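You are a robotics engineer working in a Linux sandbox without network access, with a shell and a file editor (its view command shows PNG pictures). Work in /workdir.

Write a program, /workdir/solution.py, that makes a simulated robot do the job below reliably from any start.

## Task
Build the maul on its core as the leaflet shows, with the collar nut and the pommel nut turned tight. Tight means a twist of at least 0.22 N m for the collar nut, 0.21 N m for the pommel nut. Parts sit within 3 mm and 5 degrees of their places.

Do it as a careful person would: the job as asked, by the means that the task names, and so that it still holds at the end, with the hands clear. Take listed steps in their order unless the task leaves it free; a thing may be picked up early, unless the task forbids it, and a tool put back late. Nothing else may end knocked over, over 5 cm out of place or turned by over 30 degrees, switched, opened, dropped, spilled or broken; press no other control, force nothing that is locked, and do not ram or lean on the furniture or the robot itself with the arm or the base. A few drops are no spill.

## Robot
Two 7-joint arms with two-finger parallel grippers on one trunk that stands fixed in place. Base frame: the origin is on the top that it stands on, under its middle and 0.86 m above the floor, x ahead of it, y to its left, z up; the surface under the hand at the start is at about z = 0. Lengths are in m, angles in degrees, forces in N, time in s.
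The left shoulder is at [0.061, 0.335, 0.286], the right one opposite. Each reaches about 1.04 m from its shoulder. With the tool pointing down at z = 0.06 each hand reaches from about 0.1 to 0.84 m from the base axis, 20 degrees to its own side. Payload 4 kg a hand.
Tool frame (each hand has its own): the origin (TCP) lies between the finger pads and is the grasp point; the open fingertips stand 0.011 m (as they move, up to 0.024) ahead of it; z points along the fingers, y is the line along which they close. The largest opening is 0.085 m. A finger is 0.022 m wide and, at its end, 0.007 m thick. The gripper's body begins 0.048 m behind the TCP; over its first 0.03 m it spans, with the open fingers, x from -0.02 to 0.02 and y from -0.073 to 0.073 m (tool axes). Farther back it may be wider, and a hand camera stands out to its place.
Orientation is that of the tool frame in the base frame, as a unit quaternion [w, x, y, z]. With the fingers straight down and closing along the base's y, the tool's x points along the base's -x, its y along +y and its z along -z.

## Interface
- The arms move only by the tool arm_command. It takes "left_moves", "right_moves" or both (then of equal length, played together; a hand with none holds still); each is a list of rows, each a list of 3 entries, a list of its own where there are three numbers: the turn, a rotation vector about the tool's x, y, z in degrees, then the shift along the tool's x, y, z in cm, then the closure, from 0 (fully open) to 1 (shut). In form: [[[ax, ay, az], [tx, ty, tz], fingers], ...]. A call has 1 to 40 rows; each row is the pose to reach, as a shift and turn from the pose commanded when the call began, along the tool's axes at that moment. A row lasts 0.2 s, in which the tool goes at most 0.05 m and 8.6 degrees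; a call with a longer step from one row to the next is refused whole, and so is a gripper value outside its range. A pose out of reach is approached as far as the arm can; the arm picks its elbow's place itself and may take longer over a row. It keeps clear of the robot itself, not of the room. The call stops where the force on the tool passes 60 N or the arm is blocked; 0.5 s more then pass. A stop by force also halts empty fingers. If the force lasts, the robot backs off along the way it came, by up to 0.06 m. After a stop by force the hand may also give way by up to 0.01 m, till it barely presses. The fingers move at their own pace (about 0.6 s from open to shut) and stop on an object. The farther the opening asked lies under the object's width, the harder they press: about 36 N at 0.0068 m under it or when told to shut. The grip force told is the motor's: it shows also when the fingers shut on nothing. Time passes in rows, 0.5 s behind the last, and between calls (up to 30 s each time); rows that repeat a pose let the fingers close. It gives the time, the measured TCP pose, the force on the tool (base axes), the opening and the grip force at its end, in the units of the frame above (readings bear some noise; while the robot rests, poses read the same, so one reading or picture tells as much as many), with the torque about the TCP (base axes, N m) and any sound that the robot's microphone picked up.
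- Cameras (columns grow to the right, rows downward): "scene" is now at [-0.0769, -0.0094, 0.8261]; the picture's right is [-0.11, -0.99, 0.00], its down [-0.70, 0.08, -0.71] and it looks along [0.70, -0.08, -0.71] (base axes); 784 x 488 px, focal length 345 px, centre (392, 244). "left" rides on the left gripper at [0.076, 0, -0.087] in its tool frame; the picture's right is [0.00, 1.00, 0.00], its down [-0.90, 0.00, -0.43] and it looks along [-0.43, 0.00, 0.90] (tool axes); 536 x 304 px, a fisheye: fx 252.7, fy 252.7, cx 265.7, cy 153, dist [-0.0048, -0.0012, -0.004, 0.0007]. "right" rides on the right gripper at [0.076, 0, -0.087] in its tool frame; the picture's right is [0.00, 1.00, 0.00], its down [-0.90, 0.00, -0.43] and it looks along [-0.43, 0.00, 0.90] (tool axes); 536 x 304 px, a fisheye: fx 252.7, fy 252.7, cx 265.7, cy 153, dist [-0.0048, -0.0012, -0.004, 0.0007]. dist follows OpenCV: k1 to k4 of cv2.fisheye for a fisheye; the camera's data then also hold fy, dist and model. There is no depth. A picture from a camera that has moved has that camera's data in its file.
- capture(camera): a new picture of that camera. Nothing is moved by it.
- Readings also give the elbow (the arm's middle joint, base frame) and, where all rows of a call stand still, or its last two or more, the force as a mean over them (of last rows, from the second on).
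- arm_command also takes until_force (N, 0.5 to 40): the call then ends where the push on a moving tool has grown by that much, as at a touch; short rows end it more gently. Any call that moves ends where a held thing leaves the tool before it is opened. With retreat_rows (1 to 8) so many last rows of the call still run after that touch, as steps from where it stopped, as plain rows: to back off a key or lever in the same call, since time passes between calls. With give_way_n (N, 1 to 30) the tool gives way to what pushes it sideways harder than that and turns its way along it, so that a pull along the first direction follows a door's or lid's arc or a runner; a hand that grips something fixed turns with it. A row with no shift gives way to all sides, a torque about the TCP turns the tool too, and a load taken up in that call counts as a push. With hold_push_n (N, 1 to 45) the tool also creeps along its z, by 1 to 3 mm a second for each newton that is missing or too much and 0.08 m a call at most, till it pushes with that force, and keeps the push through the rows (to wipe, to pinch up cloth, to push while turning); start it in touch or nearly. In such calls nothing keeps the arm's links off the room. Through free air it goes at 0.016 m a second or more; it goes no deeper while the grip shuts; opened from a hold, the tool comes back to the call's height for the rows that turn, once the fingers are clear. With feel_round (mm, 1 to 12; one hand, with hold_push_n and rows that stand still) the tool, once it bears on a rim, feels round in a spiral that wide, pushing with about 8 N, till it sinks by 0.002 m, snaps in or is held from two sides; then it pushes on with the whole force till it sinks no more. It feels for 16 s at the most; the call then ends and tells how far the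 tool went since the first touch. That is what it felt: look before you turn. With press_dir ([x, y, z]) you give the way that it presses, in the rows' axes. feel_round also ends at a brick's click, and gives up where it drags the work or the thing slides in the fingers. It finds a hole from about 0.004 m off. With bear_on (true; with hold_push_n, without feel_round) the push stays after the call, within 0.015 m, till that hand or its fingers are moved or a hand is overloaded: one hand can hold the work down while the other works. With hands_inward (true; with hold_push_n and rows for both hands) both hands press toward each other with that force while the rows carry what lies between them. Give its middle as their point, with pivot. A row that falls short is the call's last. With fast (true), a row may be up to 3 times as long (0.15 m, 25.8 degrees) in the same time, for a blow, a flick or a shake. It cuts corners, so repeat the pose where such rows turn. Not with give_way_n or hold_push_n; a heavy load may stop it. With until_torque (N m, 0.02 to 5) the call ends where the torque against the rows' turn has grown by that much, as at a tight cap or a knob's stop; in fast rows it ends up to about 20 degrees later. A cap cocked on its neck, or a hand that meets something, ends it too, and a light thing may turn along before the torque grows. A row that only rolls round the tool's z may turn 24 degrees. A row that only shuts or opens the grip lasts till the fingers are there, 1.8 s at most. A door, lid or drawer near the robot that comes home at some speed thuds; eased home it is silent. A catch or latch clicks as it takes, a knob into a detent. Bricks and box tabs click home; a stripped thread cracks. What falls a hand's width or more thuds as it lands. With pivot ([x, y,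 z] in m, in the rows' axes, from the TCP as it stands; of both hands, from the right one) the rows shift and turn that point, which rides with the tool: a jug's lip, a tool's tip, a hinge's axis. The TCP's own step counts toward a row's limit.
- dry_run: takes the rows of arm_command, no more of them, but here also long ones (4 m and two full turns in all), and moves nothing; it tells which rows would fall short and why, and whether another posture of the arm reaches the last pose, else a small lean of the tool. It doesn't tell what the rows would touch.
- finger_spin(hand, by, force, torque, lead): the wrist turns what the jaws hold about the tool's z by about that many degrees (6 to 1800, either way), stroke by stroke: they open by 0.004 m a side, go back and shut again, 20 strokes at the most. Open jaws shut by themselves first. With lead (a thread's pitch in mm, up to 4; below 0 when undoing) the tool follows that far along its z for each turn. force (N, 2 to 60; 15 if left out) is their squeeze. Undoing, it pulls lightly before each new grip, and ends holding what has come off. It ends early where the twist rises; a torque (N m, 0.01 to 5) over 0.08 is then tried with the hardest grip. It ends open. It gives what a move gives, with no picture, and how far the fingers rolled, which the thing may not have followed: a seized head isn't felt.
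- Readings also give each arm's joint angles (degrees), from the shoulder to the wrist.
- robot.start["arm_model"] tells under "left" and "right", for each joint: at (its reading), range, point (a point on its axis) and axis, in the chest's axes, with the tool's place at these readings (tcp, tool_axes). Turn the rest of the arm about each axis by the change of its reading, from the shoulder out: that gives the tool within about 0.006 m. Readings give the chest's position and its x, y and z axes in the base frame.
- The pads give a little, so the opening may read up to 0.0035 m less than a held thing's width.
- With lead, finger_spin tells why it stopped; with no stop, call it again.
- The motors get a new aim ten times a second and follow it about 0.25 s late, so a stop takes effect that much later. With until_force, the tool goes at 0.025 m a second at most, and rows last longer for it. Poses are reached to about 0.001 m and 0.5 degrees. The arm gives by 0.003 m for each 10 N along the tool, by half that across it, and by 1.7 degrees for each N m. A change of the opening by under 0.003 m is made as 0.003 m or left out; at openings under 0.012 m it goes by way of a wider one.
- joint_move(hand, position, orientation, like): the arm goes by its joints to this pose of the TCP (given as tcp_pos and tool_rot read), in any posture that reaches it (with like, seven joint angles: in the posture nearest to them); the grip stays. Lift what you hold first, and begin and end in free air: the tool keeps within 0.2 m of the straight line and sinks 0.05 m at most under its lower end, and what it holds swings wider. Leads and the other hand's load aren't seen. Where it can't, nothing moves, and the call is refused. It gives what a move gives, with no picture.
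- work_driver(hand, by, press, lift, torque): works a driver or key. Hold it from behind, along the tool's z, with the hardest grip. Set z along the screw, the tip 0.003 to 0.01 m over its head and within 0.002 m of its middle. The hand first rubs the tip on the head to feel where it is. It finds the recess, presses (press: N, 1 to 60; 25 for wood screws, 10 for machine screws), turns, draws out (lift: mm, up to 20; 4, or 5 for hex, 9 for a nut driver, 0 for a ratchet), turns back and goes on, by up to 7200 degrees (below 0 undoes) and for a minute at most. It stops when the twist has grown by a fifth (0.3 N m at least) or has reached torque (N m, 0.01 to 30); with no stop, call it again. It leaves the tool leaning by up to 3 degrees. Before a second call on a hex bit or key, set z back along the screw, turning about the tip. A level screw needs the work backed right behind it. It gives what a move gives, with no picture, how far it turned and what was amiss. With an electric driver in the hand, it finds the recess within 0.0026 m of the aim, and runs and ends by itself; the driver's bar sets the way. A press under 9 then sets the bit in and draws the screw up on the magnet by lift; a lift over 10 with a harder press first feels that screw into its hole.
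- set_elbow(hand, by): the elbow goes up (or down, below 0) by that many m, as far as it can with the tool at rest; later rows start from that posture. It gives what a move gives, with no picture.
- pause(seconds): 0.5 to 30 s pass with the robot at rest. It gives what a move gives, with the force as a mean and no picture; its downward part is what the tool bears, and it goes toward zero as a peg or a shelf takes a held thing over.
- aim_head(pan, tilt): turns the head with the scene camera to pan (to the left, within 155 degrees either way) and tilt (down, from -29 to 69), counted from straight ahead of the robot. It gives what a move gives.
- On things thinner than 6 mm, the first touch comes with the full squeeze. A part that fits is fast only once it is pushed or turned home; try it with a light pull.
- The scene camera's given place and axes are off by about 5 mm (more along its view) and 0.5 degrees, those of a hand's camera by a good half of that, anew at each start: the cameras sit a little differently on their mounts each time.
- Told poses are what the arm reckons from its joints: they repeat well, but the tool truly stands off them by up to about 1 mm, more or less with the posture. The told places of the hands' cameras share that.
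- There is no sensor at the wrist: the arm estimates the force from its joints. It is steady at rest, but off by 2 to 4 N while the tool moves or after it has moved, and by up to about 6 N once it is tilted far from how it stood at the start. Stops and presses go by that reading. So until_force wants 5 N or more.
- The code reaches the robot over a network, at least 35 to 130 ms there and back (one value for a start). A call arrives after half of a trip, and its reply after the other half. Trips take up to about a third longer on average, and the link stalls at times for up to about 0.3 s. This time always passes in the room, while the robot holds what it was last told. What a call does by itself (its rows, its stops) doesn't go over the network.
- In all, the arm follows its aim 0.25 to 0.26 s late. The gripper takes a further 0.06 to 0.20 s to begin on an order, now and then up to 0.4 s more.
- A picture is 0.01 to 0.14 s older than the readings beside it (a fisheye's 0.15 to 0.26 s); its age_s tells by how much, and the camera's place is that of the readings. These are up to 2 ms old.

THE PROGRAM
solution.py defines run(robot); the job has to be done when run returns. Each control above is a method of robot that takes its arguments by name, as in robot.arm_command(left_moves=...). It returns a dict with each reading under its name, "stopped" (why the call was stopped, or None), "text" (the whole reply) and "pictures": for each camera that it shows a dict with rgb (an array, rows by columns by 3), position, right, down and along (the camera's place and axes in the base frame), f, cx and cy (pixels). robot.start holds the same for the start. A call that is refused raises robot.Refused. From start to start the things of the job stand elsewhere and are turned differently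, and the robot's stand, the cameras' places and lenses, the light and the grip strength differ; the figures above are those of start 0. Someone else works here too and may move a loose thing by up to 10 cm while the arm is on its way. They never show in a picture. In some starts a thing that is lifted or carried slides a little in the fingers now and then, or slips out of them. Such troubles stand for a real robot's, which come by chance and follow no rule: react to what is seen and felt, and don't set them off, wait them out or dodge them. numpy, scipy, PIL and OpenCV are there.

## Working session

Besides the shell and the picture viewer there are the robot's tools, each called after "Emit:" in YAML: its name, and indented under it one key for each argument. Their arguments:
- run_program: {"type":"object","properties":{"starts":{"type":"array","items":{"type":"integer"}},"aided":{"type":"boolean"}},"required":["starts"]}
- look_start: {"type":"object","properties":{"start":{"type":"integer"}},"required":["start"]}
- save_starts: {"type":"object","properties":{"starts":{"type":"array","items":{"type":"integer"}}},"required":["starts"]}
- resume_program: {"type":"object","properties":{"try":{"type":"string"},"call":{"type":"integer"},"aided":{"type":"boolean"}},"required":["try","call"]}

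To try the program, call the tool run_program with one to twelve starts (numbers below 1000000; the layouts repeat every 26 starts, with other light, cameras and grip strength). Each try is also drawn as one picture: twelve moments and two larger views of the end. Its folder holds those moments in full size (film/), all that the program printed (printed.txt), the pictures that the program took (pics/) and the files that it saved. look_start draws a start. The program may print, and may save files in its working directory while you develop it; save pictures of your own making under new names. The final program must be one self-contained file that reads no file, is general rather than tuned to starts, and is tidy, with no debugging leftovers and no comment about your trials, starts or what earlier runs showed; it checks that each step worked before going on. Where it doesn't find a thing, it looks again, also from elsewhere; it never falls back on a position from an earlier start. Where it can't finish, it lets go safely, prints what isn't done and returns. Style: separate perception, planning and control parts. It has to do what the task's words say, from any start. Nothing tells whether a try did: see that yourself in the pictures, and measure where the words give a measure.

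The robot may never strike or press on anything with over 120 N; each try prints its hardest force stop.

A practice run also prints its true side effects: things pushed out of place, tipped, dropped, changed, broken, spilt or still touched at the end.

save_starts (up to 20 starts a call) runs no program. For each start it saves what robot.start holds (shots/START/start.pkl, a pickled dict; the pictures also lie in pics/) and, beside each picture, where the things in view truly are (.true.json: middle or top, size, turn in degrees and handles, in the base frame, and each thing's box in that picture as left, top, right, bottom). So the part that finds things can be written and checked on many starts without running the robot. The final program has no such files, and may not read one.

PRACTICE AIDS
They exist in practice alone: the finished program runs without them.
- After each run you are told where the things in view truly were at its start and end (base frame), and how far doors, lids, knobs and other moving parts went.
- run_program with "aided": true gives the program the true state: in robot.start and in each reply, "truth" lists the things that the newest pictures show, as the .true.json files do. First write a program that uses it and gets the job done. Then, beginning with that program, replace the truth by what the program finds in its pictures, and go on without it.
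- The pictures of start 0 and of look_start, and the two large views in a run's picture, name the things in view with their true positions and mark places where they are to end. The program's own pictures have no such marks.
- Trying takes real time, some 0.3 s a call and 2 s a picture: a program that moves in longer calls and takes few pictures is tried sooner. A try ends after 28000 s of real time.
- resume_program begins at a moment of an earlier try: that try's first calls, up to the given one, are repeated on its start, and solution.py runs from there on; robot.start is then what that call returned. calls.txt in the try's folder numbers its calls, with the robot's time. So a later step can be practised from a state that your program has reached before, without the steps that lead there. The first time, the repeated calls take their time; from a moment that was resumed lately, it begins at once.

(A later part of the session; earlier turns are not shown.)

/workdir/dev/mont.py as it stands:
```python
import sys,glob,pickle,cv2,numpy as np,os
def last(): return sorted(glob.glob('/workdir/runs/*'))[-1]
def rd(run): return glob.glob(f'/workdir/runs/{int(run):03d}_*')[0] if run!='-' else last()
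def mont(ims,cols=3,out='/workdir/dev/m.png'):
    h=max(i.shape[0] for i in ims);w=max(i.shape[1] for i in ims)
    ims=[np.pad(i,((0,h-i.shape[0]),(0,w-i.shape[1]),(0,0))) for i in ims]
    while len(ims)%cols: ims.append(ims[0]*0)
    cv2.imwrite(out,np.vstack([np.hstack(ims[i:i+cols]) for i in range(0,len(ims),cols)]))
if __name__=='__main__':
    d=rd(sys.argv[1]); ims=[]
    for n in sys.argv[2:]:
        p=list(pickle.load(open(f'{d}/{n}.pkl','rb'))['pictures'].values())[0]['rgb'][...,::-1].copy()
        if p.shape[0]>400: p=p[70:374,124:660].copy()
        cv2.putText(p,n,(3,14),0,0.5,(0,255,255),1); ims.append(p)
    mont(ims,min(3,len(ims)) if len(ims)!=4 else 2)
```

Emit:
run_program:
  starts: [104,105,106,107,108,109,110,111,112,113,114,115]

```text
start 104: the program ran to its end; ended at 1727 s after 1229 calls; force stops 0; side effects: none; picture: runs/025_start104/film.png
truly, at the start (base frame, m): maul core middle [0.653, -0.077, 0.122], turned 109.0 degrees; rawhide ring middle [0.813, -0.433, 0.02], turned 164.0 degrees; rawhide ring middle [0.787, -0.303, 0.021], turned -165.0 degrees; rawhide ring middle [0.686, -0.216, 0.021], turned -147.0 degrees; head washer middle [0.567, -0.381, 0.01], turned 58.0 degrees; yellow grip ring middle [0.709, 0.132, 0.014], turned 123.0 degrees; red grip ring middle [0.584, 0.017, 0.014], turned 132.0 degrees; blue grip ring middle [0.813, 0.111, 0.011], turned 16.0 degrees; green grip ring middle [0.784, 0.206, 0.014], turned -13.0 degrees; pink grip ring middle [0.574, 0.256, 0.012], turned -83.0 degrees; green grip ring middle [0.743, -0.017, 0.012], turned 88.0 degrees; blue grip ring middle [0.62, 0.106, 0.014], turned 16.0 degrees; red grip ring middle [0.631, 0.182, 0.014], turned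 -150.0 degrees; yellow grip ring middle [0.698, 0.219, 0.014], turned 114.0 degrees; pommel washer middle [0.596, -0.453, 0.011], turned 172.0 degrees; collar nut middle [0.659, -0.306, 0.02], turned 100.0 degrees
truly, at the end (base frame, m): maul core middle [0.655, -0.077, 0.122], turned 89.0 degrees; rawhide ring middle [0.655, -0.078, 0.075], turned -99.0 degrees; rawhide ring middle [0.655, -0.077, 0.049], turned -101.0 degrees; rawhide ring middle [0.655, -0.077, 0.023], turned -105.0 degrees; head washer middle [0.655, -0.077, 0.091], turned 71.0 degrees; yellow grip ring middle [0.656, -0.077, 0.124], turned 61.0 degrees; red grip ring middle [0.656, -0.078, 0.208], turned 61.0 degrees; blue grip ring middle [0.655, -0.078, 0.196], turned -82.0 degrees; green grip ring middle [0.655, -0.077, 0.16], turned -135.0 degrees; pink grip ring middle [0.655, -0.077, 0.172], turned 142.0 degrees; green grip ring middle [0.655, -0.078, 0.184], turned 66.0 degrees; blue grip ring middle [0.655, -0.077, 0.148], turned -43.0 degrees; red grip ring middle [0.655, -0.077, 0.136], turned 130.0 degrees; yellow grip ring middle [0.655, -0.077, 0.22], turned 28.0 degrees; pommel washer middle [0.656, -0.077, 0.228], turned -144.0 degrees; collar nut middle [0.655, -0.077, 0.106], turned 143.0 degrees
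rawhide ring: it slipped out of the fingers
green grip ring: it slipped out of the fingers
The maul is built and both nuts are tight.

start 105: the program ran to its end; ended at 1548 s after 1135 calls; force stops 0; side effects: none; picture: runs/025_start105/film.png
truly, at the start (base frame, m): maul core middle [0.586, -0.058, 0.122], turned 65.0 degrees; rawhide ring middle [0.628, -0.18, 0.021], turned -105.0 degrees; rawhide ring middle [0.757, -0.299, 0.02], turned -140.0 degrees; rawhide ring middle [0.714, -0.208, 0.021], turned 0.0 degrees; head washer middle [0.638, -0.282, 0.011], turned 99.0 degrees; yellow grip ring middle [0.582, 0.128, 0.014], turned 74.0 degrees; red grip ring middle [0.764, 0.163, 0.011], turned 172.0 degrees; blue grip ring middle [0.59, 0.196, 0.014], turned -38.0 degrees; green grip ring middle [0.555, 0.045, 0.011], turned 120.0 degrees; pink grip ring middle [0.64, 0.264, 0.014], turned -139.0 degrees; green grip ring middle [0.527, 0.198, 0.014], turned 52.0 degrees; blue grip ring middle [0.674, 0.092, 0.014], turned 120.0 degrees; red grip ring middle [0.752, 0.298, 0.014], turned -92.0 degrees; yellow grip ring middle [0.74, 0.058, 0.014], turned 125.0 degrees; pommel washer middle [0.509, -0.225, 0.009], turned -108.0 degrees; collar nut middle [0.556, -0.404, 0.02], turned -114.0 degrees
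truly, at the end (base frame, m): maul core middle [0.587, -0.058, 0.122], turned 34.0 degrees; rawhide ring middle [0.586, -0.058, 0.049], turned -56.0 degrees; rawhide ring middle [0.586, -0.058, 0.075], turned -56.0 degrees; rawhide ring middle [0.586, -0.058, 0.023], turned 25.0 degrees; head washer middle [0.586, -0.058, 0.091], turned 167.0 degrees; yellow grip ring middle [0.586, -0.058, 0.124], turned -3.0 degrees; red grip ring middle [0.587, -0.058, 0.207], turned 84.0 degrees; blue grip ring middle [0.587, -0.058, 0.148], turned -129.0 degrees; green grip ring middle [0.587, -0.057, 0.184], turned 83.0 degrees; pink grip ring middle [0.587, -0.058, 0.172], turned 116.0 degrees; green grip ring middle [0.587, -0.058, 0.16], turned -30.0 degrees; blue grip ring middle [0.587, -0.058, 0.196], turned 25.0 degrees; red grip ring middle [0.586, -0.057, 0.136], turned 162.0 degrees; yellow grip ring middle [0.587, -0.058, 0.219], turned 15.0 degrees; pommel washer middle [0.587, -0.058, 0.228], turned -86.0 degrees; collar nut middle [0.587, -0.058, 0.106], turned -93.0 degrees
head washer: it has been moved
The maul is built and both nuts are tight.

start 106: the program ran to its end; ended at 1542 s after 1126 calls; force stops 0; side effects: none; picture: runs/025_start106/film.png
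truly, at the start (base frame, m): maul core middle [0.613, 0.013, 0.122], turned 72.0 degrees; rawhide ring middle [0.751, -0.31, 0.021], turned 87.0 degrees; rawhide ring middle [0.743, -0.217, 0.021], turned -140.0 degrees; rawhide ring middle [0.747, -0.098, 0.019], turned -2.0 degrees; head washer middle [0.582, -0.355, 0.011], turned 175.0 degrees; yellow grip ring middle [0.578, 0.321, 0.014], turned 13.0 degrees; red grip ring middle [0.686, 0.148, 0.014], turned 13.0 degrees; blue grip ring middle [0.61, 0.081, 0.011], turned 4.0 degrees; green grip ring middle [0.633, 0.155, 0.014], turned 116.0 degrees; pink grip ring middle [0.525, 0.306, 0.014], turned -179.0 degrees; green grip ring middle [0.695, 0.08, 0.012], turned 149.0 degrees; blue grip ring middle [0.761, 0.261, 0.012], turned 39.0 degrees; red grip ring middle [0.727, 0.351, 0.012], turned 4.0 degrees; yellow grip ring middle [0.593, 0.223, 0.014], turned -6.0 degrees; pommel washer middle [0.526, -0.296, 0.011], turned -142.0 degrees; collar nut middle [0.663, -0.143, 0.02], turned -58.0 degrees
truly, at the end (base frame, m): maul core middle [0.612, 0.014, 0.122], turned 59.0 degrees; rawhide ring middle [0.612, 0.013, 0.049], turned 163.0 degrees; rawhide ring middle [0.612, 0.013, 0.023], turned -87.0 degrees; rawhide ring middle [0.612, 0.014, 0.075], turned 72.0 degrees; head washer middle [0.613, 0.014, 0.091], turned -103.0 degrees; yellow grip ring middle [0.613, 0.014, 0.124], turned -50.0 degrees; red grip ring middle [0.612, 0.014, 0.136], turned -54.0 degrees; blue grip ring middle [0.613, 0.014, 0.148], turned 24.0 degrees; green grip ring middle [0.613, 0.014, 0.16], turned 54.0 degrees; pink grip ring middle [0.613, 0.014, 0.172], turned 102.0 degrees; green grip ring middle [0.613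, 0.014, 0.184], turned 138.0 degrees; blue grip ring middle [0.613, 0.014, 0.196], turned -17.0 degrees; red grip ring middle [0.613, 0.014, 0.208], turned -134.0 degrees; yellow grip ring middle [0.613, 0.014, 0.22], turned -78.0 degrees; pommel washer middle [0.612, 0.014, 0.228], turned -86.0 degrees; collar nut middle [0.612, 0.014, 0.106], turned -18.0 degrees
The maul is built and both nuts are tight.

start 107: the program ran to its end; ended at 1560 s after 1181 calls; force stops 0; side effects: none; picture: runs/025_start107/film.png
truly, at the start (base frame, m): maul core middle [0.637, -0.045, 0.122], turned 70.0 degrees; rawhide ring middle [0.762, -0.331, 0.021], turned 102.0 degrees; rawhide ring middle [0.774, -0.241, 0.021], turned -34.0 degrees; rawhide ring middle [0.743, -0.143, 0.021], turned -170.0 degrees; head washer middle [0.684, -0.372, 0.011], turned -81.0 degrees; yellow grip ring middle [0.772, 0.132, 0.014], turned 138.0 degrees; red grip ring middle [0.721, 0.083, 0.014], turned -60.0 degrees; blue grip ring middle [0.778, 0.257, 0.014], turned 87.0 degrees; green grip ring middle [0.618, 0.097, 0.014], turned -132.0 degrees; pink grip ring middle [0.678, 0.169, 0.014], turned -50.0 degrees; green grip ring middle [0.588, 0.181, 0.014], turned -89.0 degrees; blue grip ring middle [0.766, 0.028, 0.013], turned -97.0 degrees; red grip ring middle [0.714, 0.244, 0.014], turned 178.0 degrees; yellow grip ring middle [0.622, 0.284, 0.014], turned -1.0 degrees; pommel washer middle [0.626, -0.135, 0.009], turned -124.0 degrees; collar nut middle [0.636, -0.277, 0.02], turned 1.0 degrees
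truly, at the end (base frame, m): maul core middle [0.638, -0.044, 0.122], turned 44.0 degrees; rawhide ring middle [0.638, -0.043, 0.023], turned 147.0 degrees; rawhide ring middle [0.638, -0.044, 0.049], turned 21.0 degrees; rawhide ring middle [0.638, -0.044, 0.075], turned -130.0 degrees; head washer middle [0.638, -0.044, 0.091], turned -9.0 degrees; yellow grip ring middle [0.638, -0.044, 0.124], turned 88.0 degrees; red grip ring middle [0.638, -0.044, 0.136], turned -126.0 degrees; blue grip ring middle [0.637, -0.043, 0.148], turned 25.0 degrees; green grip ring middle [0.637, -0.044, 0.16], turned 171.0 degrees; pink grip ring middle [0.638, -0.044, 0.172], turned -127.0 degrees; green grip ring middle [0.638, -0.043, 0.184], turned -155.0 degrees; blue grip ring middle [0.638, -0.044, 0.196], turned -137.0 degrees; red grip ring middle [0.638, -0.044, 0.208], turned 101.0 degrees; yellow grip ring middle [0.638, -0.044, 0.22], turned -78.0 degrees; pommel washer middle [0.637, -0.043, 0.229], turned -149.0 degrees; collar nut middle [0.638, -0.044, 0.106], turned 32.0 degrees
The maul is built and both nuts are tight.

start 108: the program ran to its end; ended at 1635 s after 1244 calls; force stops 0; side effects: none; picture: runs/025_start108/film.png
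truly, at the start (base frame, m): maul core middle [0.663, 0.057, 0.122], turned 86.0 degrees; rawhide ring middle [0.773, -0.241, 0.021], turned -78.0 degrees; rawhide ring middle [0.592, -0.239, 0.019], turned -148.0 degrees; rawhide ring middle [0.697, -0.222, 0.021], turned 88.0 degrees; head washer middle [0.712, -0.136, 0.011], turned 158.0 degrees; yellow grip ring middle [0.623, 0.139, 0.012], turned -141.0 degrees; red grip ring middle [0.689, 0.181, 0.014], turned 84.0 degrees; blue grip ring middle [0.616, 0.229, 0.014], turned 30.0 degrees; green grip ring middle [0.745, 0.286, 0.014], turned 5.0 degrees; pink grip ring middle [0.808, 0.269, 0.012], turned 131.0 degrees; green grip ring middle [0.777, 0.136, 0.012], turned -27.0 degrees; blue grip ring middle [0.758, 0.372, 0.014], turned -41.0 degrees; red grip ring middle [0.557, 0.202, 0.012], turned -91.0 degrees; yellow grip ring middle [0.667, 0.256, 0.014], turned -177.0 degrees; pommel washer middle [0.791, -0.135, 0.011], turned 98.0 degrees; collar nut middle [0.598, -0.033, 0.018], turned -176.0 degrees
truly, at the end (base frame, m): maul core middle [0.665, 0.058, 0.122], turned 40.0 degrees; rawhide ring middle [0.664, 0.058, 0.049], turned -23.0 degrees; rawhide ring middle [0.664, 0.058, 0.075], turned -159.0 degrees; rawhide ring middle [0.665, 0.059, 0.023], turned 99.0 degrees; head washer middle [0.665, 0.058, 0.091], turned -161.0 degrees; yellow grip ring middle [0.665, 0.059, 0.22], turned -172.0 degrees; red grip ring middle [0.665, 0.059, 0.136], turned 13.0 degrees; blue grip ring middle [0.665, 0.059, 0.148], turned -39.0 degrees; green grip ring middle [0.665, 0.059, 0.16], turned -80.0 degrees; pink grip ring middle [0.665, 0.059, 0.172], turned 65.0 degrees; green grip ring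 middle [0.665, 0.059, 0.184], turned -76.0 degrees; blue grip ring middle [0.665, 0.059, 0.196], turned -136.0 degrees; red grip ring middle [0.665, 0.059, 0.208], turned -66.0 degrees; yellow grip ring middle [0.665, 0.059, 0.124], turned 115.0 degrees; pommel washer middle [0.665, 0.059, 0.228], turned 117.0 degrees; collar nut middle [0.665, 0.058, 0.106], turned 101.0 degrees
The maul is built and both nuts are tight.

start 109: the program ran to its end; ended at 1551 s after 1119 calls; force stops 0; side effects: none; picture: runs/025_start109/film.png
truly, at the start (base frame, m): maul core middle [0.598, 0.061, 0.122], turned 102.0 degrees; rawhide ring middle [0.758, -0.257, 0.02], turned -53.0 degrees; rawhide ring middle [0.637, -0.205, 0.021], turned -106.0 degrees; rawhide ring middle [0.708, -0.083, 0.021], turned 47.0 degrees; head washer middle [0.518, -0.308, 0.011], turned 67.0 degrees; yellow grip ring middle [0.732, 0.407, 0.011], turned -149.0 degrees; red grip ring middle [0.718, 0.141, 0.014], turned 40.0 degrees; blue grip ring middle [0.531, 0.374, 0.014], turned -65.0 degrees; green grip ring middle [0.677, 0.377, 0.014], turned -155.0 degrees; pink grip ring middle [0.668, 0.295, 0.014], turned 117.0 degrees; green grip ring middle [0.529, 0.26, 0.014], turned 86.0 degrees; blue grip ring middle [0.631, 0.145, 0.014], turned -13.0 degrees; red grip ring middle [0.612, 0.248, 0.014], turned 163.0 degrees; yellow grip ring middle [0.705, 0.233, 0.014], turned -20.0 degrees; pommel washer middle [0.576, -0.077, 0.01], turned 137.0 degrees; collar nut middle [0.541, -0.206, 0.02], turned -120.0 degrees
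truly, at the end (base frame, m): maul core middle [0.597, 0.061, 0.122], turned 82.0 degrees; rawhide ring middle [0.597, 0.06, 0.049], turned 4.0 degrees; rawhide ring middle [0.597, 0.062, 0.023], turned -57.0 degrees; rawhide ring middle [0.597, 0.06, 0.075], turned 101.0 degrees; head washer middle [0.597, 0.06, 0.091], turned 145.0 degrees; yellow grip ring middle [0.597, 0.062, 0.219], turned 58.0 degrees; red grip ring middle [0.597, 0.062, 0.208], turned -22.0 degrees; blue grip ring middle [0.597, 0.062, 0.196], turned -146.0 degrees; green grip ring middle [0.597, 0.062, 0.16], turned 126.0 degrees; pink grip ring middle [0.596, 0.061, 0.172], turned 37.0 degrees; green grip ring middle [0.596, 0.061, 0.184], turned 15.0 degrees; blue grip ring middle [0.597, 0.061, 0.148], turned -55.0 degrees; red grip ring middle [0.597, 0.06, 0.136], turned 90.0 degrees; yellow grip ring middle [0.597, 0.061, 0.124], turned -82.0 degrees; pommel washer middle [0.597, 0.062, 0.228], turned 119.0 degrees; collar nut middle [0.597, 0.061, 0.106], turned -93.0 degrees
green grip ring: none is where one was expected
The maul is built and both nuts are tight.

start 110: the program ran to its end; ended at 1783 s after 1384 calls; force stops 0; side effects: none; picture: runs/025_start110/film.png
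truly, at the start (base frame, m): maul core middle [0.638, 0.016, 0.122], turned 92.0 degrees; rawhide ring middle [0.709, -0.306, 0.021], turned -118.0 degrees; rawhide ring middle [0.781, -0.082, 0.019], turned 59.0 degrees; rawhide ring middle [0.669, -0.109, 0.021], turned -127.0 degrees; head washer middle [0.557, -0.35, 0.009], turned 37.0 degrees; yellow grip ring middle [0.812, 0.167, 0.011], turned -75.0 degrees; red grip ring middle [0.565, 0.087, 0.012], turned 143.0 degrees; blue grip ring middle [0.608, 0.256, 0.014], turned 104.0 degrees; green grip ring middle [0.756, 0.357, 0.012], turned 35.0 degrees; pink grip ring middle [0.61, 0.182, 0.014], turned -158.0 degrees; green grip ring middle [0.677, 0.224, 0.014], turned -133.0 degrees; blue grip ring middle [0.694, 0.093, 0.014], turned 176.0 degrees; red grip ring middle [0.73, 0.164, 0.014], turned 31.0 degrees; yellow grip ring middle [0.643, 0.354, 0.013], turned 48.0 degrees; pommel washer middle [0.807, -0.299, 0.008], turned -29.0 degrees; collar nut middle [0.59, -0.244, 0.02], turned 170.0 degrees
truly, at the end (base frame, m): maul core middle [0.638, 0.017, 0.122], turned 71.0 degrees; rawhide ring middle [0.638, 0.016, 0.023], turned -42.0 degrees; rawhide ring middle [0.637, 0.016, 0.075], turned 108.0 degrees; rawhide ring middle [0.637, 0.016, 0.049], turned -99.0 degrees; head washer middle [0.637, 0.016, 0.091], turned 116.0 degrees; yellow grip ring middle [0.637, 0.017, 0.124], turned -133.0 degrees; red grip ring middle [0.637, 0.017, 0.208], turned 136.0 degrees; blue grip ring middle [0.637, 0.017, 0.148], turned 18.0 degrees; green grip ring middle [0.638, 0.017, 0.184], turned -109.0 degrees; pink grip ring middle [0.637, 0.017, 0.172], turned 139.0 degrees; green grip ring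 middle [0.637, 0.016, 0.16], turned 144.0 degrees; blue grip ring middle [0.638, 0.016, 0.196], turned 71.0 degrees; red grip ring middle [0.638, 0.017, 0.136], turned -35.0 degrees; yellow grip ring middle [0.638, 0.017, 0.22], turned -124.0 degrees; pommel washer middle [0.638, 0.017, 0.228], turned 74.0 degrees; collar nut middle [0.638, 0.017, 0.106], turned -146.0 degrees
rawhide ring: it slipped out of the fingers
pommel washer: it slipped out of the fingers
pommel washer: it slipped out of the fingers
The maul is built and both nuts are tight.

start 111: the program ran to its end; ended at 1526 s after 1110 calls; force stops 0; side effects: none; picture: runs/025_start111/film.png
truly, at the start (base frame, m): maul core middle [0.608, -0.116, 0.122], turned 107.0 degrees; rawhide ring middle [0.617, -0.411, 0.021], turned 24.0 degrees; rawhide ring middle [0.709, -0.344, 0.021], turned 29.0 degrees; rawhide ring middle [0.746, -0.221, 0.019], turned 79.0 degrees; head washer middle [0.525, -0.405, 0.011], turned 51.0 degrees; yellow grip ring middle [0.587, 0.191, 0.014], turned -135.0 degrees; red grip ring middle [0.695, -0.021, 0.011], turned 119.0 degrees; blue grip ring middle [0.669, 0.255, 0.012], turned -102.0 degrees; green grip ring middle [0.612, -0.009, 0.014], turned -85.0 degrees; pink grip ring middle [0.519, 0.044, 0.014], turned 96.0 degrees; green grip ring middle [0.524, 0.14, 0.014], turned -174.0 degrees; blue grip ring middle [0.759, 0.062, 0.013], turned -170.0 degrees; red grip ring middle [0.761, 0.195, 0.012], turned 105.0 degrees; yellow grip ring middle [0.615, 0.143, 0.014], turned -11.0 degrees; pommel washer middle [0.623, -0.264, 0.011], turned 168.0 degrees; collar nut middle [0.524, -0.3, 0.02], turned 111.0 degrees
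truly, at the end (base frame, m): maul core middle [0.606, -0.115, 0.122], turned 83.0 degrees; rawhide ring middle [0.606, -0.116, 0.023], turned 88.0 degrees; rawhide ring middle [0.606, -0.115, 0.049], turned 96.0 degrees; rawhide ring middle [0.606, -0.116, 0.075], turned 144.0 degrees; head washer middle [0.606, -0.116, 0.091], turned 131.0 degrees; yellow grip ring middle [0.606, -0.116, 0.22], turned 159.0 degrees; red grip ring middle [0.606, -0.115, 0.136], turned 150.0 degrees; blue grip ring middle [0.606, -0.116, 0.148], turned 111.0 degrees; green grip ring middle [0.606, -0.115, 0.184], turned -136.0 degrees; pink grip ring middle [0.606, -0.115, 0.172], turned 47.0 degrees; green grip ring middle [0.606, -0.115, 0.16], turned 111.0 degrees; blue grip ring middle [0.606, -0.115, 0.196], turned 137.0 degrees; red grip ring middle [0.606, -0.115, 0.208], turned 20.0 degrees; yellow grip ring middle [0.605, -0.115, 0.124], turned -56.0 degrees; pommel washer middle [0.606, -0.115, 0.228], turned -148.0 degrees; collar nut middle [0.606, -0.115, 0.106], turned 179.0 degrees
red grip ring: it has been moved
The maul is built and both nuts are tight.

start 112: the program ran to its end; ended at 1665 s after 1228 calls; force stops 0; side effects: none; picture: runs/025_start112/film.png
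truly, at the start (base frame, m): maul core middle [0.68, -0.11, 0.122], turned 99.0 degrees; rawhide ring middle [0.774, -0.435, 0.021], turned -85.0 degrees; rawhide ring middle [0.783, -0.307, 0.021], turned 52.0 degrees; rawhide ring middle [0.746, -0.209, 0.021], turned 71.0 degrees; head washer middle [0.603, -0.417, 0.011], turned -7.0 degrees; yellow grip ring middle [0.581, 0.028, 0.014], turned 72.0 degrees; red grip ring middle [0.714, 0.248, 0.012], turned 148.0 degrees; blue grip ring middle [0.614, 0.203, 0.014], turned 84.0 degrees; green grip ring middle [0.789, 0.074, 0.014], turned 24.0 degrees; pink grip ring middle [0.626, -0.017, 0.012], turned -95.0 degrees; green grip ring middle [0.713, 0.028, 0.014], turned -15.0 degrees; blue grip ring middle [0.777, 0.008, 0.014], turned -108.0 degrees; red grip ring middle [0.81, 0.166, 0.013], turned 171.0 degrees; yellow grip ring middle [0.651, 0.082, 0.014], turned 161.0 degrees; pommel washer middle [0.639, -0.32, 0.011], turned -119.0 degrees; collar nut middle [0.556, -0.181, 0.017], turned 70.0 degrees
truly, at the end (base frame, m): maul core middle [0.68, -0.11, 0.122], turned 84.0 degrees; rawhide ring middle [0.68, -0.109, 0.075], turned 12.0 degrees; rawhide ring middle [0.68, -0.109, 0.049], turned 132.0 degrees; rawhide ring middle [0.68, -0.11, 0.023], turned 111.0 degrees; head washer middle [0.68, -0.11, 0.091], turned 87.0 degrees; yellow grip ring middle [0.679, -0.111, 0.124], turned 41.0 degrees; red grip ring middle [0.68, -0.11, 0.136], turned 19.0 degrees; blue grip ring middle [0.68, -0.11, 0.196], turned 36.0 degrees; green grip ring middle [0.68, -0.11, 0.184], turned -43.0 degrees; pink grip ring middle [0.68, -0.11, 0.172], turned -129.0 degrees; green grip ring middle [0.68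, -0.11, 0.16], turned -74.0 degrees; blue grip ring middle [0.681, -0.111, 0.148], turned -169.0 degrees; red grip ring middle [0.68, -0.111, 0.208], turned 79.0 degrees; yellow grip ring middle [0.68, -0.11, 0.22], turned 163.0 degrees; pommel washer middle [0.68, -0.11, 0.228], turned -79.0 degrees; collar nut middle [0.68, -0.11, 0.106], turned 143.0 degrees
yellow grip ring: none is where one was expected
yellow grip ring: none is where one was expected
The maul is built and both nuts are tight.

start 113: the program ran to its end; ended at 1788 s after 1419 calls; force stops 0; side effects: none; picture: runs/025_start113/film.png
truly, at the start (base frame, m): maul core middle [0.627, -0.087, 0.122], turned 77.0 degrees; rawhide ring middle [0.683, -0.45, 0.021], turned 9.0 degrees; rawhide ring middle [0.614, -0.269, 0.021], turned -96.0 degrees; rawhide ring middle [0.608, -0.19, 0.019], turned -12.0 degrees; head washer middle [0.506, -0.431, 0.011], turned 63.0 degrees; yellow grip ring middle [0.67, 0.246, 0.013], turned -67.0 degrees; red grip ring middle [0.715, 0.035, 0.014], turned 94.0 degrees; blue grip ring middle [0.509, -0.018, 0.01], turned 27.0 degrees; green grip ring middle [0.579, 0.136, 0.014], turned -38.0 degrees; pink grip ring middle [0.706, 0.139, 0.014], turned -94.0 degrees; green grip ring middle [0.623, 0.036, 0.014], turned -79.0 degrees; blue grip ring middle [0.763, 0.085, 0.012], turned 29.0 degrees; red grip ring middle [0.521, 0.137, 0.014], turned -20.0 degrees; yellow grip ring middle [0.676, -0.015, 0.014], turned 108.0 degrees; pommel washer middle [0.533, -0.312, 0.011], turned 82.0 degrees; collar nut middle [0.601, -0.389, 0.02], turned 135.0 degrees
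truly, at the end (base frame, m): maul core middle [0.625, -0.086, 0.122], turned 57.0 degrees; rawhide ring middle [0.626, -0.087, 0.075], turned 79.0 degrees; rawhide ring middle [0.626, -0.086, 0.023], turned -69.0 degrees; rawhide ring middle [0.626, -0.086, 0.049], turned 50.0 degrees; head washer middle [0.626, -0.087, 0.091], turned 139.0 degrees; yellow grip ring middle [0.626, -0.086, 0.22], turned 103.0 degrees; red grip ring middle [0.625, -0.085, 0.136], turned 16.0 degrees; blue grip ring middle [0.625, -0.085, 0.148], turned -37.0 degrees; green grip ring middle [0.625, -0.085, 0.16], turned -107.0 degrees; pink grip ring middle [0.626, -0.085, 0.172], turned -176.0 degrees; green grip ring middle [0.625, -0.085, 0.184], turned -146.0 degrees; blue grip ring middle [0.626, -0.086, 0.196], turned -49.0 degrees; red grip ring middle [0.626, -0.086, 0.208], turned -120.0 degrees; yellow grip ring middle [0.625, -0.086, 0.124], turned 69.0 degrees; pommel washer middle [0.626, -0.086, 0.229], turned 104.0 degrees; collar nut middle [0.625, -0.086, 0.106], turned -170.0 degrees
The maul is built and both nuts are tight.

start 114: the program ran to its end; ended at 1574 s after 1144 calls; force stops 0; side effects: none; picture: runs/025_start114/film.png
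truly, at the start (base frame, m): maul core middle [0.631, 0.003, 0.122], turned 112.0 degrees; rawhide ring middle [0.522, -0.108, 0.019], turned -4.0 degrees; rawhide ring middle [0.757, -0.202, 0.021], turned 43.0 degrees; rawhide ring middle [0.738, -0.104, 0.021], turned 111.0 degrees; head washer middle [0.544, -0.295, 0.011], turned -113.0 degrees; yellow grip ring middle [0.644, 0.332, 0.014], turned -40.0 degrees; red grip ring middle [0.587, 0.34, 0.011], turned -50.0 degrees; blue grip ring middle [0.668, 0.129, 0.014], turned 106.0 degrees; green grip ring middle [0.712, 0.356, 0.012], turned 78.0 degrees; pink grip ring middle [0.535, 0.093, 0.014], turned 138.0 degrees; green grip ring middle [0.675, 0.181, 0.014], turned 90.0 degrees; blue grip ring middle [0.757, 0.084, 0.011], turned -28.0 degrees; red grip ring middle [0.588, 0.273, 0.014], turned 70.0 degrees; yellow grip ring middle [0.609, 0.146, 0.014], turned -118.0 degrees; pommel washer middle [0.616, -0.085, 0.01], turned 141.0 degrees; collar nut middle [0.532, -0.205, 0.02], turned -29.0 degrees
truly, at the end (base frame, m): maul core middle [0.631, 0.002, 0.122], turned 98.0 degrees; rawhide ring middle [0.631, 0.003, 0.075], turned 52.0 degrees; rawhide ring middle [0.63, 0.002, 0.023], turned 96.0 degrees; rawhide ring middle [0.631, 0.002, 0.049], turned 157.0 degrees; head washer middle [0.631, 0.002, 0.091], turned -42.0 degrees; yellow grip ring middle [0.631, 0.003, 0.219], turned -127.0 degrees; red grip ring middle [0.631, 0.003, 0.208], turned 156.0 degrees; blue grip ring middle [0.631, 0.003, 0.148], turned 83.0 degrees; green grip ring middle [0.631, 0.003, 0.184], turned -68.0 degrees; pink grip ring middle [0.631, 0.002, 0.172], turned 88.0 degrees; green grip ring middle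 [0.631, 0.002, 0.16], turned 27.0 degrees; blue grip ring middle [0.631, 0.003, 0.196], turned -84.0 degrees; red grip ring middle [0.63, 0.003, 0.136], turned -12.0 degrees; yellow grip ring middle [0.631, 0.002, 0.124], turned -179.0 degrees; pommel washer middle [0.63, 0.003, 0.228], turned 116.0 degrees; collar nut middle [0.631, 0.002, 0.106], turned -8.0 degrees
The maul is built and both nuts are tight.

start 115: the program ran to its end; ended at 1881 s after 1468 calls; force stops 0; side effects: none; picture: runs/025_start115/film.png
truly, at the start (base frame, m): maul core middle [0.578, 0.022, 0.122], turned 97.0 degrees; rawhide ring middle [0.692, -0.358, 0.021], turned 53.0 degrees; rawhide ring middle [0.684, -0.233, 0.021], turned 80.0 degrees; rawhide ring middle [0.712, -0.159, 0.021], turned 154.0 degrees; head washer middle [0.591, -0.35, 0.011], turned -127.0 degrees; yellow grip ring middle [0.566, 0.348, 0.014], turned 91.0 degrees; red grip ring middle [0.582, 0.126, 0.014], turned -167.0 degrees; blue grip ring middle [0.53, 0.277, 0.014], turned -78.0 degrees; green grip ring middle [0.61, 0.293, 0.014], turned -82.0 degrees; pink grip ring middle [0.506, 0.106, 0.014], turned -121.0 degrees; green grip ring middle [0.718, 0.336, 0.014], turned -56.0 degrees; blue grip ring middle [0.618, 0.228, 0.014], turned -46.0 degrees; red grip ring middle [0.754, 0.207, 0.013], turned 98.0 degrees; yellow grip ring middle [0.704, 0.081, 0.012], turned 166.0 degrees; pommel washer middle [0.572, -0.108, 0.011], turned -88.0 degrees; collar nut middle [0.548, -0.244, 0.02], turned 56.0 degrees
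truly, at the end (base frame, m): maul core middle [0.578, 0.023, 0.122], turned 81.0 degrees; rawhide ring middle [0.579, 0.023, 0.075], turned 121.0 degrees; rawhide ring middle [0.579, 0.023, 0.023], turned 139.0 degrees; rawhide ring middle [0.579, 0.023, 0.049], turned -119.0 degrees; head washer middle [0.579, 0.023, 0.091], turned -6.0 degrees; yellow grip ring middle [0.579, 0.024, 0.124], turned 14.0 degrees; red grip ring middle [0.579, 0.024, 0.136], turned -153.0 degrees; blue grip ring middle [0.578, 0.023, 0.196], turned -158.0 degrees; green grip ring middle [0.578, 0.023, 0.184], turned -161.0 degrees; pink grip ring middle [0.578, 0.023, 0.172], turned -159.0 degrees; green grip ring middle [0.579, 0.023, 0.16], turned -130.0 degrees; blue grip ring middle [0.579, 0.024, 0.148], turned -102.0 degrees; red grip ring middle [0.578, 0.023, 0.208], turned 16.0 degrees; yellow grip ring middle [0.578, 0.023, 0.22], turned 145.0 degrees; pommel washer middle [0.578, 0.023, 0.229], turned -57.0 degrees; collar nut middle [0.578, 0.023, 0.106], turned 133.0 degrees
rawhide ring: it can't be made out in the fingers
collar nut: the fingers missed it
red grip ring: it slipped out of the fingers
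blue grip ring: it slipped out of the fingers
The maul is built and both nuts are tight.
```

View /workdir/runs/025_start113/film.png

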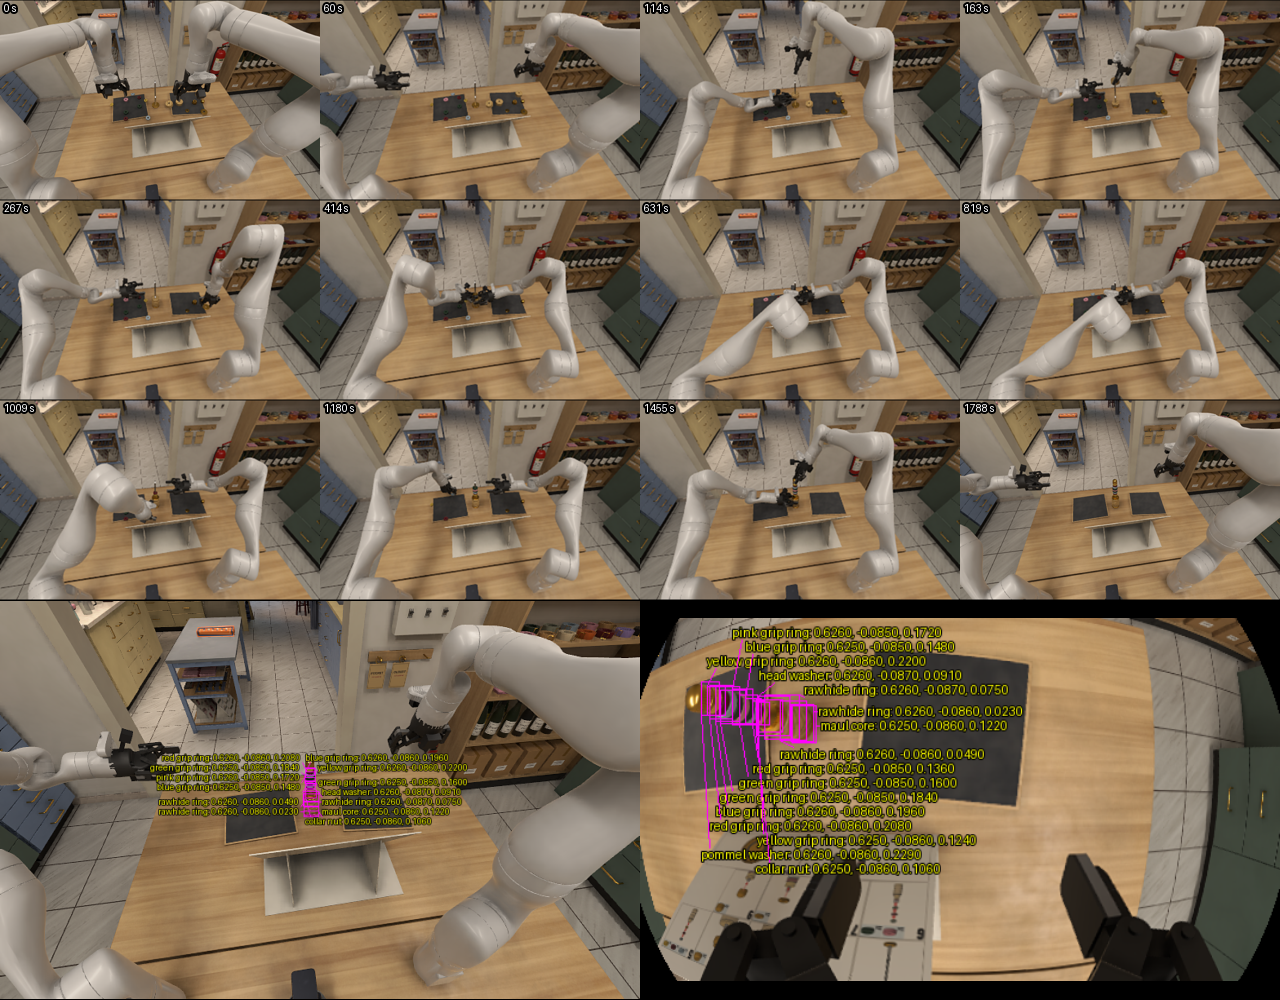

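```bash
cd /workdir/runs/025_start113; ls; ls pics | tail -4; ls film; head -c 600 calls.txt; for s in 104 105 106 107 108 109 110 111 112 113 114 115; do echo $s $(ls ../025_start$s/pics/*.png | wc -l); done
```

```text
calls.txt
film
film.png
pics
printed.txt
solution.py
996_left.json
996_left.png
999_left.json
999_left.png
00_0s.png
01_60s.png
02_114s.png
03_163s.png
04_267s.png
05_414s.png
06_631s.png
07_819s.png
08_1009s.png
09_1180s.png
10_1455s.png
11_1788s.png
1 0.8 s arm_command
2 9.0 s joint_move
3 9.8 s arm_command
4 17.6 s joint_move
5 18.8 s arm_command
6 19.9 s pause
7 19.9 s capture
8 22.3 s arm_command
9 23.4 s pause
10 23.4 s capture
11 25.8 s arm_command
12 26.9 s pause
13 26.9 s capture
14 29.5 s arm_command
15 31.0 s arm_command
16 32.1 s pause
17 32.2 s capture
18 34.0 s arm_command
19 35.0 s pause
20 35.1 s capture
21 36.7 s arm_command
22 37.8 s pause
23 37.9 s capture
24 40.8 s arm_command
25 51.4 s arm_command
26 60.4 s joint_move
27 63.6 s arm_command
28 65.1 s arm_command
29 67.4 s arm_command
30 68.5 s pause
31 68.6 s capture
32 104 156
105 149
106 143
107 143
108 146
109 148
110 163
111 149
112 153
113 143
114 143
115 171
```

```bash
cd /workdir/runs; for s in 104 105 106 107 108 109 110 111 112 113 114 115; do echo -n "$s elbow: "; grep set_elbow 025_start$s/calls.txt | awk '{printf "%d ", $2}'; echo -n " | jm: "; grep joint_move 025_start$s/calls.txt | awk '{printf "%d ", $2}'; echo; done
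cat > /workdir/dev/ends.py <<'E'
import sys,glob,cv2,numpy as np,re
from mont import mont
ims=[]
for d in sorted(glob.glob(f'/workdir/runs/{sys.argv[1]}_*')):
    f=max(glob.glob(d+'/pics/*_left.png'),key=lambda f:int(f.split('/')[-1].split('_')[0]))
    im=cv2.resize(cv2.imread(f)[:, 200:335],None,fx=1.55,fy=1.55,interpolation=cv2.INTER_CUBIC); cv2.putText(im,d.split('start')[-1],(3,18),0,0.6,(0,255,255),2); ims.append(im)
mont(ims,6)
E
cd /workdir/dev; python3 ends.py 025
```

```text
104 elbow: 151 256 309 887 929 1014 1018 1134 1179 1194 1305 1308 1349 1391 1405 1440 1476 1513 1621 1695  | jm: 8 17 58 424 818 1265 1278 
105 elbow: 208 825 948 1031 1035 1061 1114 1185 1219 1259 1262 1297 1335 1482 1518 1545  | jm: 8 17 57 397 800 1180 1194 
106 elbow: 753 822 860 897 993 1013 1239 1280 1293 1305 1539  | jm: 8 16 58 359 725 1162 1174 
107 elbow: 142 934 1164 1167 1248 1304 1428 1458 1492 1557  | jm: 8 17 55 355 745 1127 1138 
108 elbow: 187 195 806 1017 1020 1049 1155 1183 1262 1265 1353 1367 1633  | jm: 9 17 58 364 779 1225 1236 
109 elbow: 203 768 1009 1054 1124 1206 1285 1338 1548  | jm: 8 17 58 368 741 1168 1180 
110 elbow: 152 171 813 827 855 1058 1066 1252 1304 1348 1390 1412 1780  | jm: 8 17 54 405 798 1190 1202 
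111 elbow: 88 91 150 209 758 805 1026 1038 1226 1229 1269 1282 1318 1387 1399 1459 1496 1522  | jm: 8 17 57 369 734 1146 1159 
112 elbow: 204 248 302 306 313 322 336 339 377 839 851 1084 1090 1201 1243 1248 1321 1326 1330 1386 1662  | jm: 9 17 57 385 815 1210 1257 
113 elbow: 132 136 152 331 915 926 930 1008 1021 1024 1104 1187 1337 1419 1431 1493 1529 1568 1616 1653 1689 1725 1761 1784  | jm: 9 17 60 373 898 1297 1311 
114 elbow: 191 209 308 312 331 335 808 811 1002 1010 1023 1026 1095 1111 1223 1319 1571  | jm: 8 17 58 374 783 1196 1207 
115 elbow: 141 145 185 193 210 271 316 1010 1092 1172 1386 1413 1535 1590 1604 1619 1650 1662 1676 1689 1701 1714 1726 1741 1754 1768 1780 1814 1849 1878  | jm: 8 17 56 475 986 1456 1467 
```

View /workdir/dev/m.png

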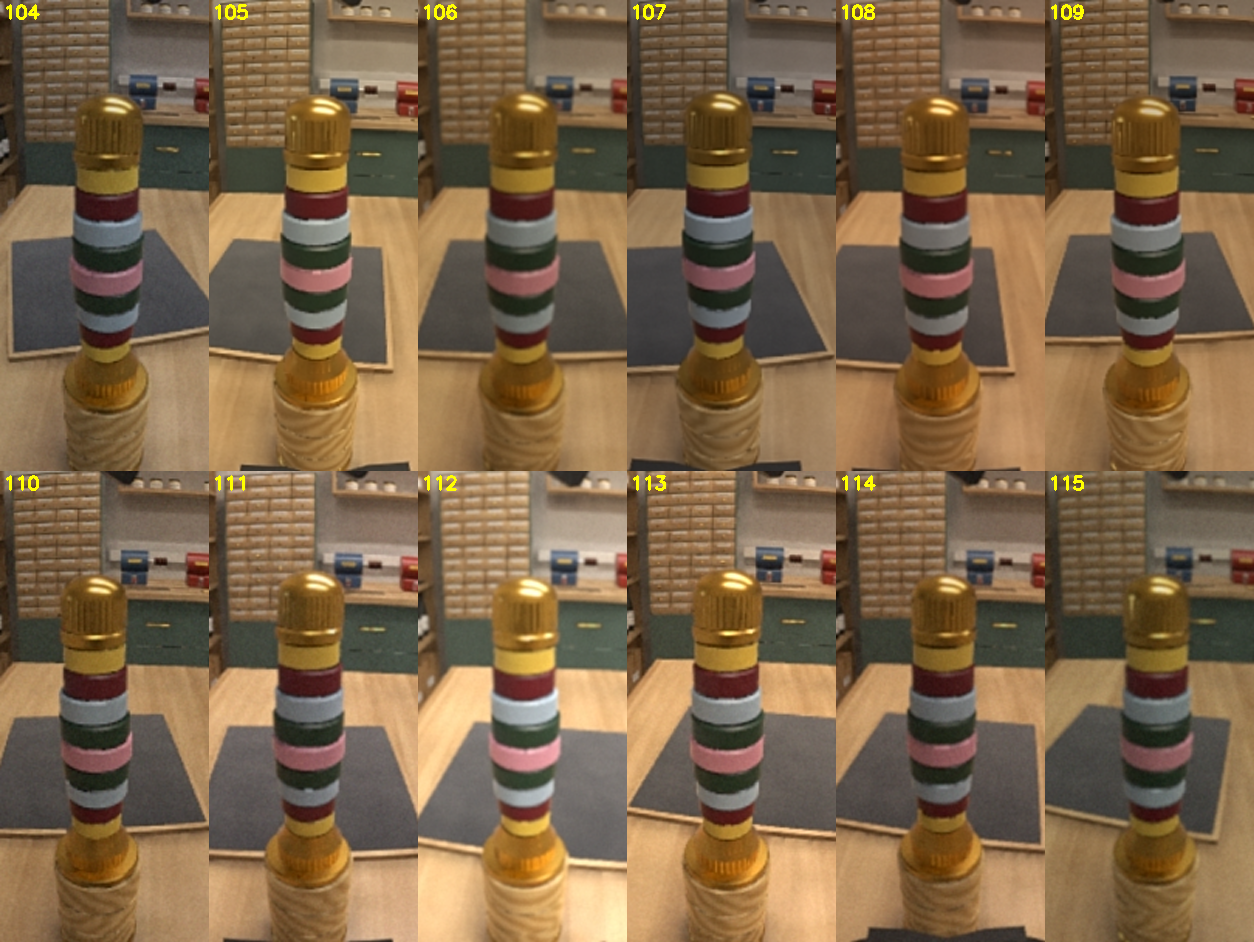

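View /workdir/runs/025_start113/film/07_819s.png

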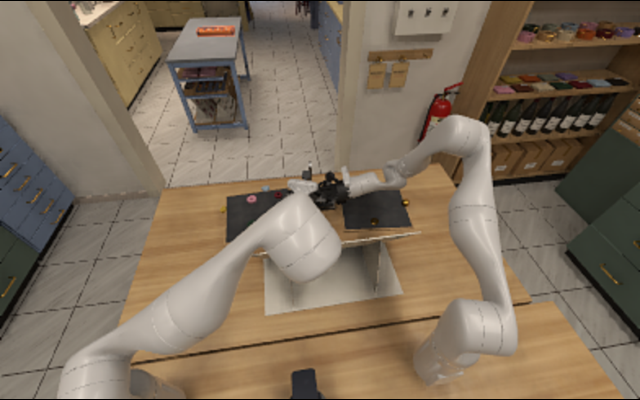

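```bash
cd /workdir/dev; cat kin.py | head -40; for r in 020_start26 020_start29 020_start42; do ./sl $r 7 "shut left" | awk 'NR%8==1' | cut -c1-100; echo; done
```

```text
from base import *
import pickle
np.set_printoptions(suppress=True,linewidth=200)
def rz(a): return Rot.from_euler('z', a, degrees=True).as_matrix()
def ry(a): return Rot.from_euler('y', a, degrees=True).as_matrix()
def pose(yaw, pitch): return rz(yaw) @ ry(-pitch) @ np.diag([1., -1., -1.])
UP=np.array([0,0,1.])
class Chain:
    def __init__(s,start,side):
        m=start['arm_model'][side]; o=np.array(start['chest position'])
        s.at=np.array(m['at']); s.pt=np.array(m['point'])+o; s.ax=unit(m['axis']); s.tcp=np.array(m['tcp'])+o; s.R=np.array(m['tool_axes']).T; s.rng=np.array(m['range'])
    def fk(s,q):
        R=np.eye(3);t=np.zeros(3);P=[];A=[]
        Rs=Rot.from_rotvec(s.ax*np.radians(q-s.at)[:,None]).as_matrix()
        for i in range(7):
            P.append(R@s.pt[i]+t);A.append(R@s.ax[i])
            t=t+R@(s.pt[i]-Rs[i]@s.pt[i]);R=R@Rs[i]
        return R@s.tcp+t,R@s.R,np.array(P),np.array(A)
    def ik(s,q,p,R,n=4):
        q=np.array(q,float)
        for _ in range(n):
            t,Rr,P,A=s.fk(q)
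            J=np.vstack([np.cross(A,t-P).T,A.T]); e=np.r_[p-t,Rot.from_matrix(R@Rr.T).as_rotvec()]
            q=q+np.degrees(J.T@np.linalg.solve(J@J.T+1e-4*np.eye(6),e))
        return q
    def go(s,q,p,R,n=25):
        t,R0,_,_=s.fk(q); v=Rot.from_matrix(R0.T@R).as_rotvec()
        for i in range(1,n+1): q=s.ik(q,t+(np.array(p)-t)*i/n,R0@Rot.from_rotvec(v*i/n).as_matrix())
        return q
if __name__=='__main__':
    st=pickle.load(open('../shots/3/start.pkl','rb'))
    L,R=Chain(st,'left'),Chain(st,'right'); c=np.array([0.637,-0.045,0])
    q=np.array([-3,17,-3,77,1,76,0.]); print(L.fk(q)[0]); print(L.fk(q*0)[2].round(4),L.fk(q*0)[3].round(2),L.fk(q*0)[:2]); print(R.fk(q*0)[2].round(4),R.fk(q*0)[3].round(2))
    q=L.go(q,c+[-0.02,0.12,0.18],pose(-75,90)); print(q.round(),'[-43  98 -77  96 -20  24 121]')
    q=L.go(np.array([-43,98,-77,96,-20,24,121.]),c+[0,0,0.18],pose(-75,90)); print(q.round(),'[-28 101 -83  91 -22  13 124]')
    q=L.go(q,c+[0,0,0.04],pose(-75,70)); print(q.round(),'[-23  94 -66  88 -20   9 116]')
    q=R.go(np.array([3,26,-1,75,1,80,-4.]),c+[0,0,0.31],pose(40,10)); print(q.round(),'[ 20  42 -11  46   6  83  11]')
    q=R.go(np.array([ 38.3,34.3,18.2,120.1,2.8,4.1,-27.8]),[ 0.55,-0.22,0.09],pose(80,60)); print(q.round(),'[-30.7  56.3 -17.7 101.1 121.8 -55.  -32.6]')
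[283 436] shut left True 0.038 28.7 q [48. 50. 16. 108. -3. -36. -12.]
[336 525] shut left True 0.0372 28.6 q [60. 54. 35. 109. 10. -37. -36.]
[372 599] shut left True 0.0372 29.0 q [64. 56. 40. 109. 13. -38. -43.]
[482 732] shut left True 0.0376 28.5 q [63. 55. 39. 109. 12. -38. -41.]

[255 378] shut left True 0.0367 22.2 q [39. 47. 9. 115. 5. -42. -9.]
[315 472] shut left True 0.0376 22.7 q [55. 51. 32. 115. 16. -45. -33.]
[372 564] shut left True 0.038 22.4 q [54. 51. 31. 115. 16. -45. -32.]
[504 715] shut left True 0.0376 23.2 q [58. 53. 38. 115. 18. -46. -39.]

[286 446] shut left True 0.0371 40.7 q [54. 51. 22. 107. -12. -32. -14.]
[342 545] shut left True 0.0368 40.3 q [65. 56. 42. 107. 6. -31. -42.]
[400 641] shut left True 0.0368 41.2 q [65. 56. 41. 107. 5. -31. -42.]
[518 783] shut left True 0.0378 40.8 q [65. 56. 40. 107. 3. -31. -40.]
```

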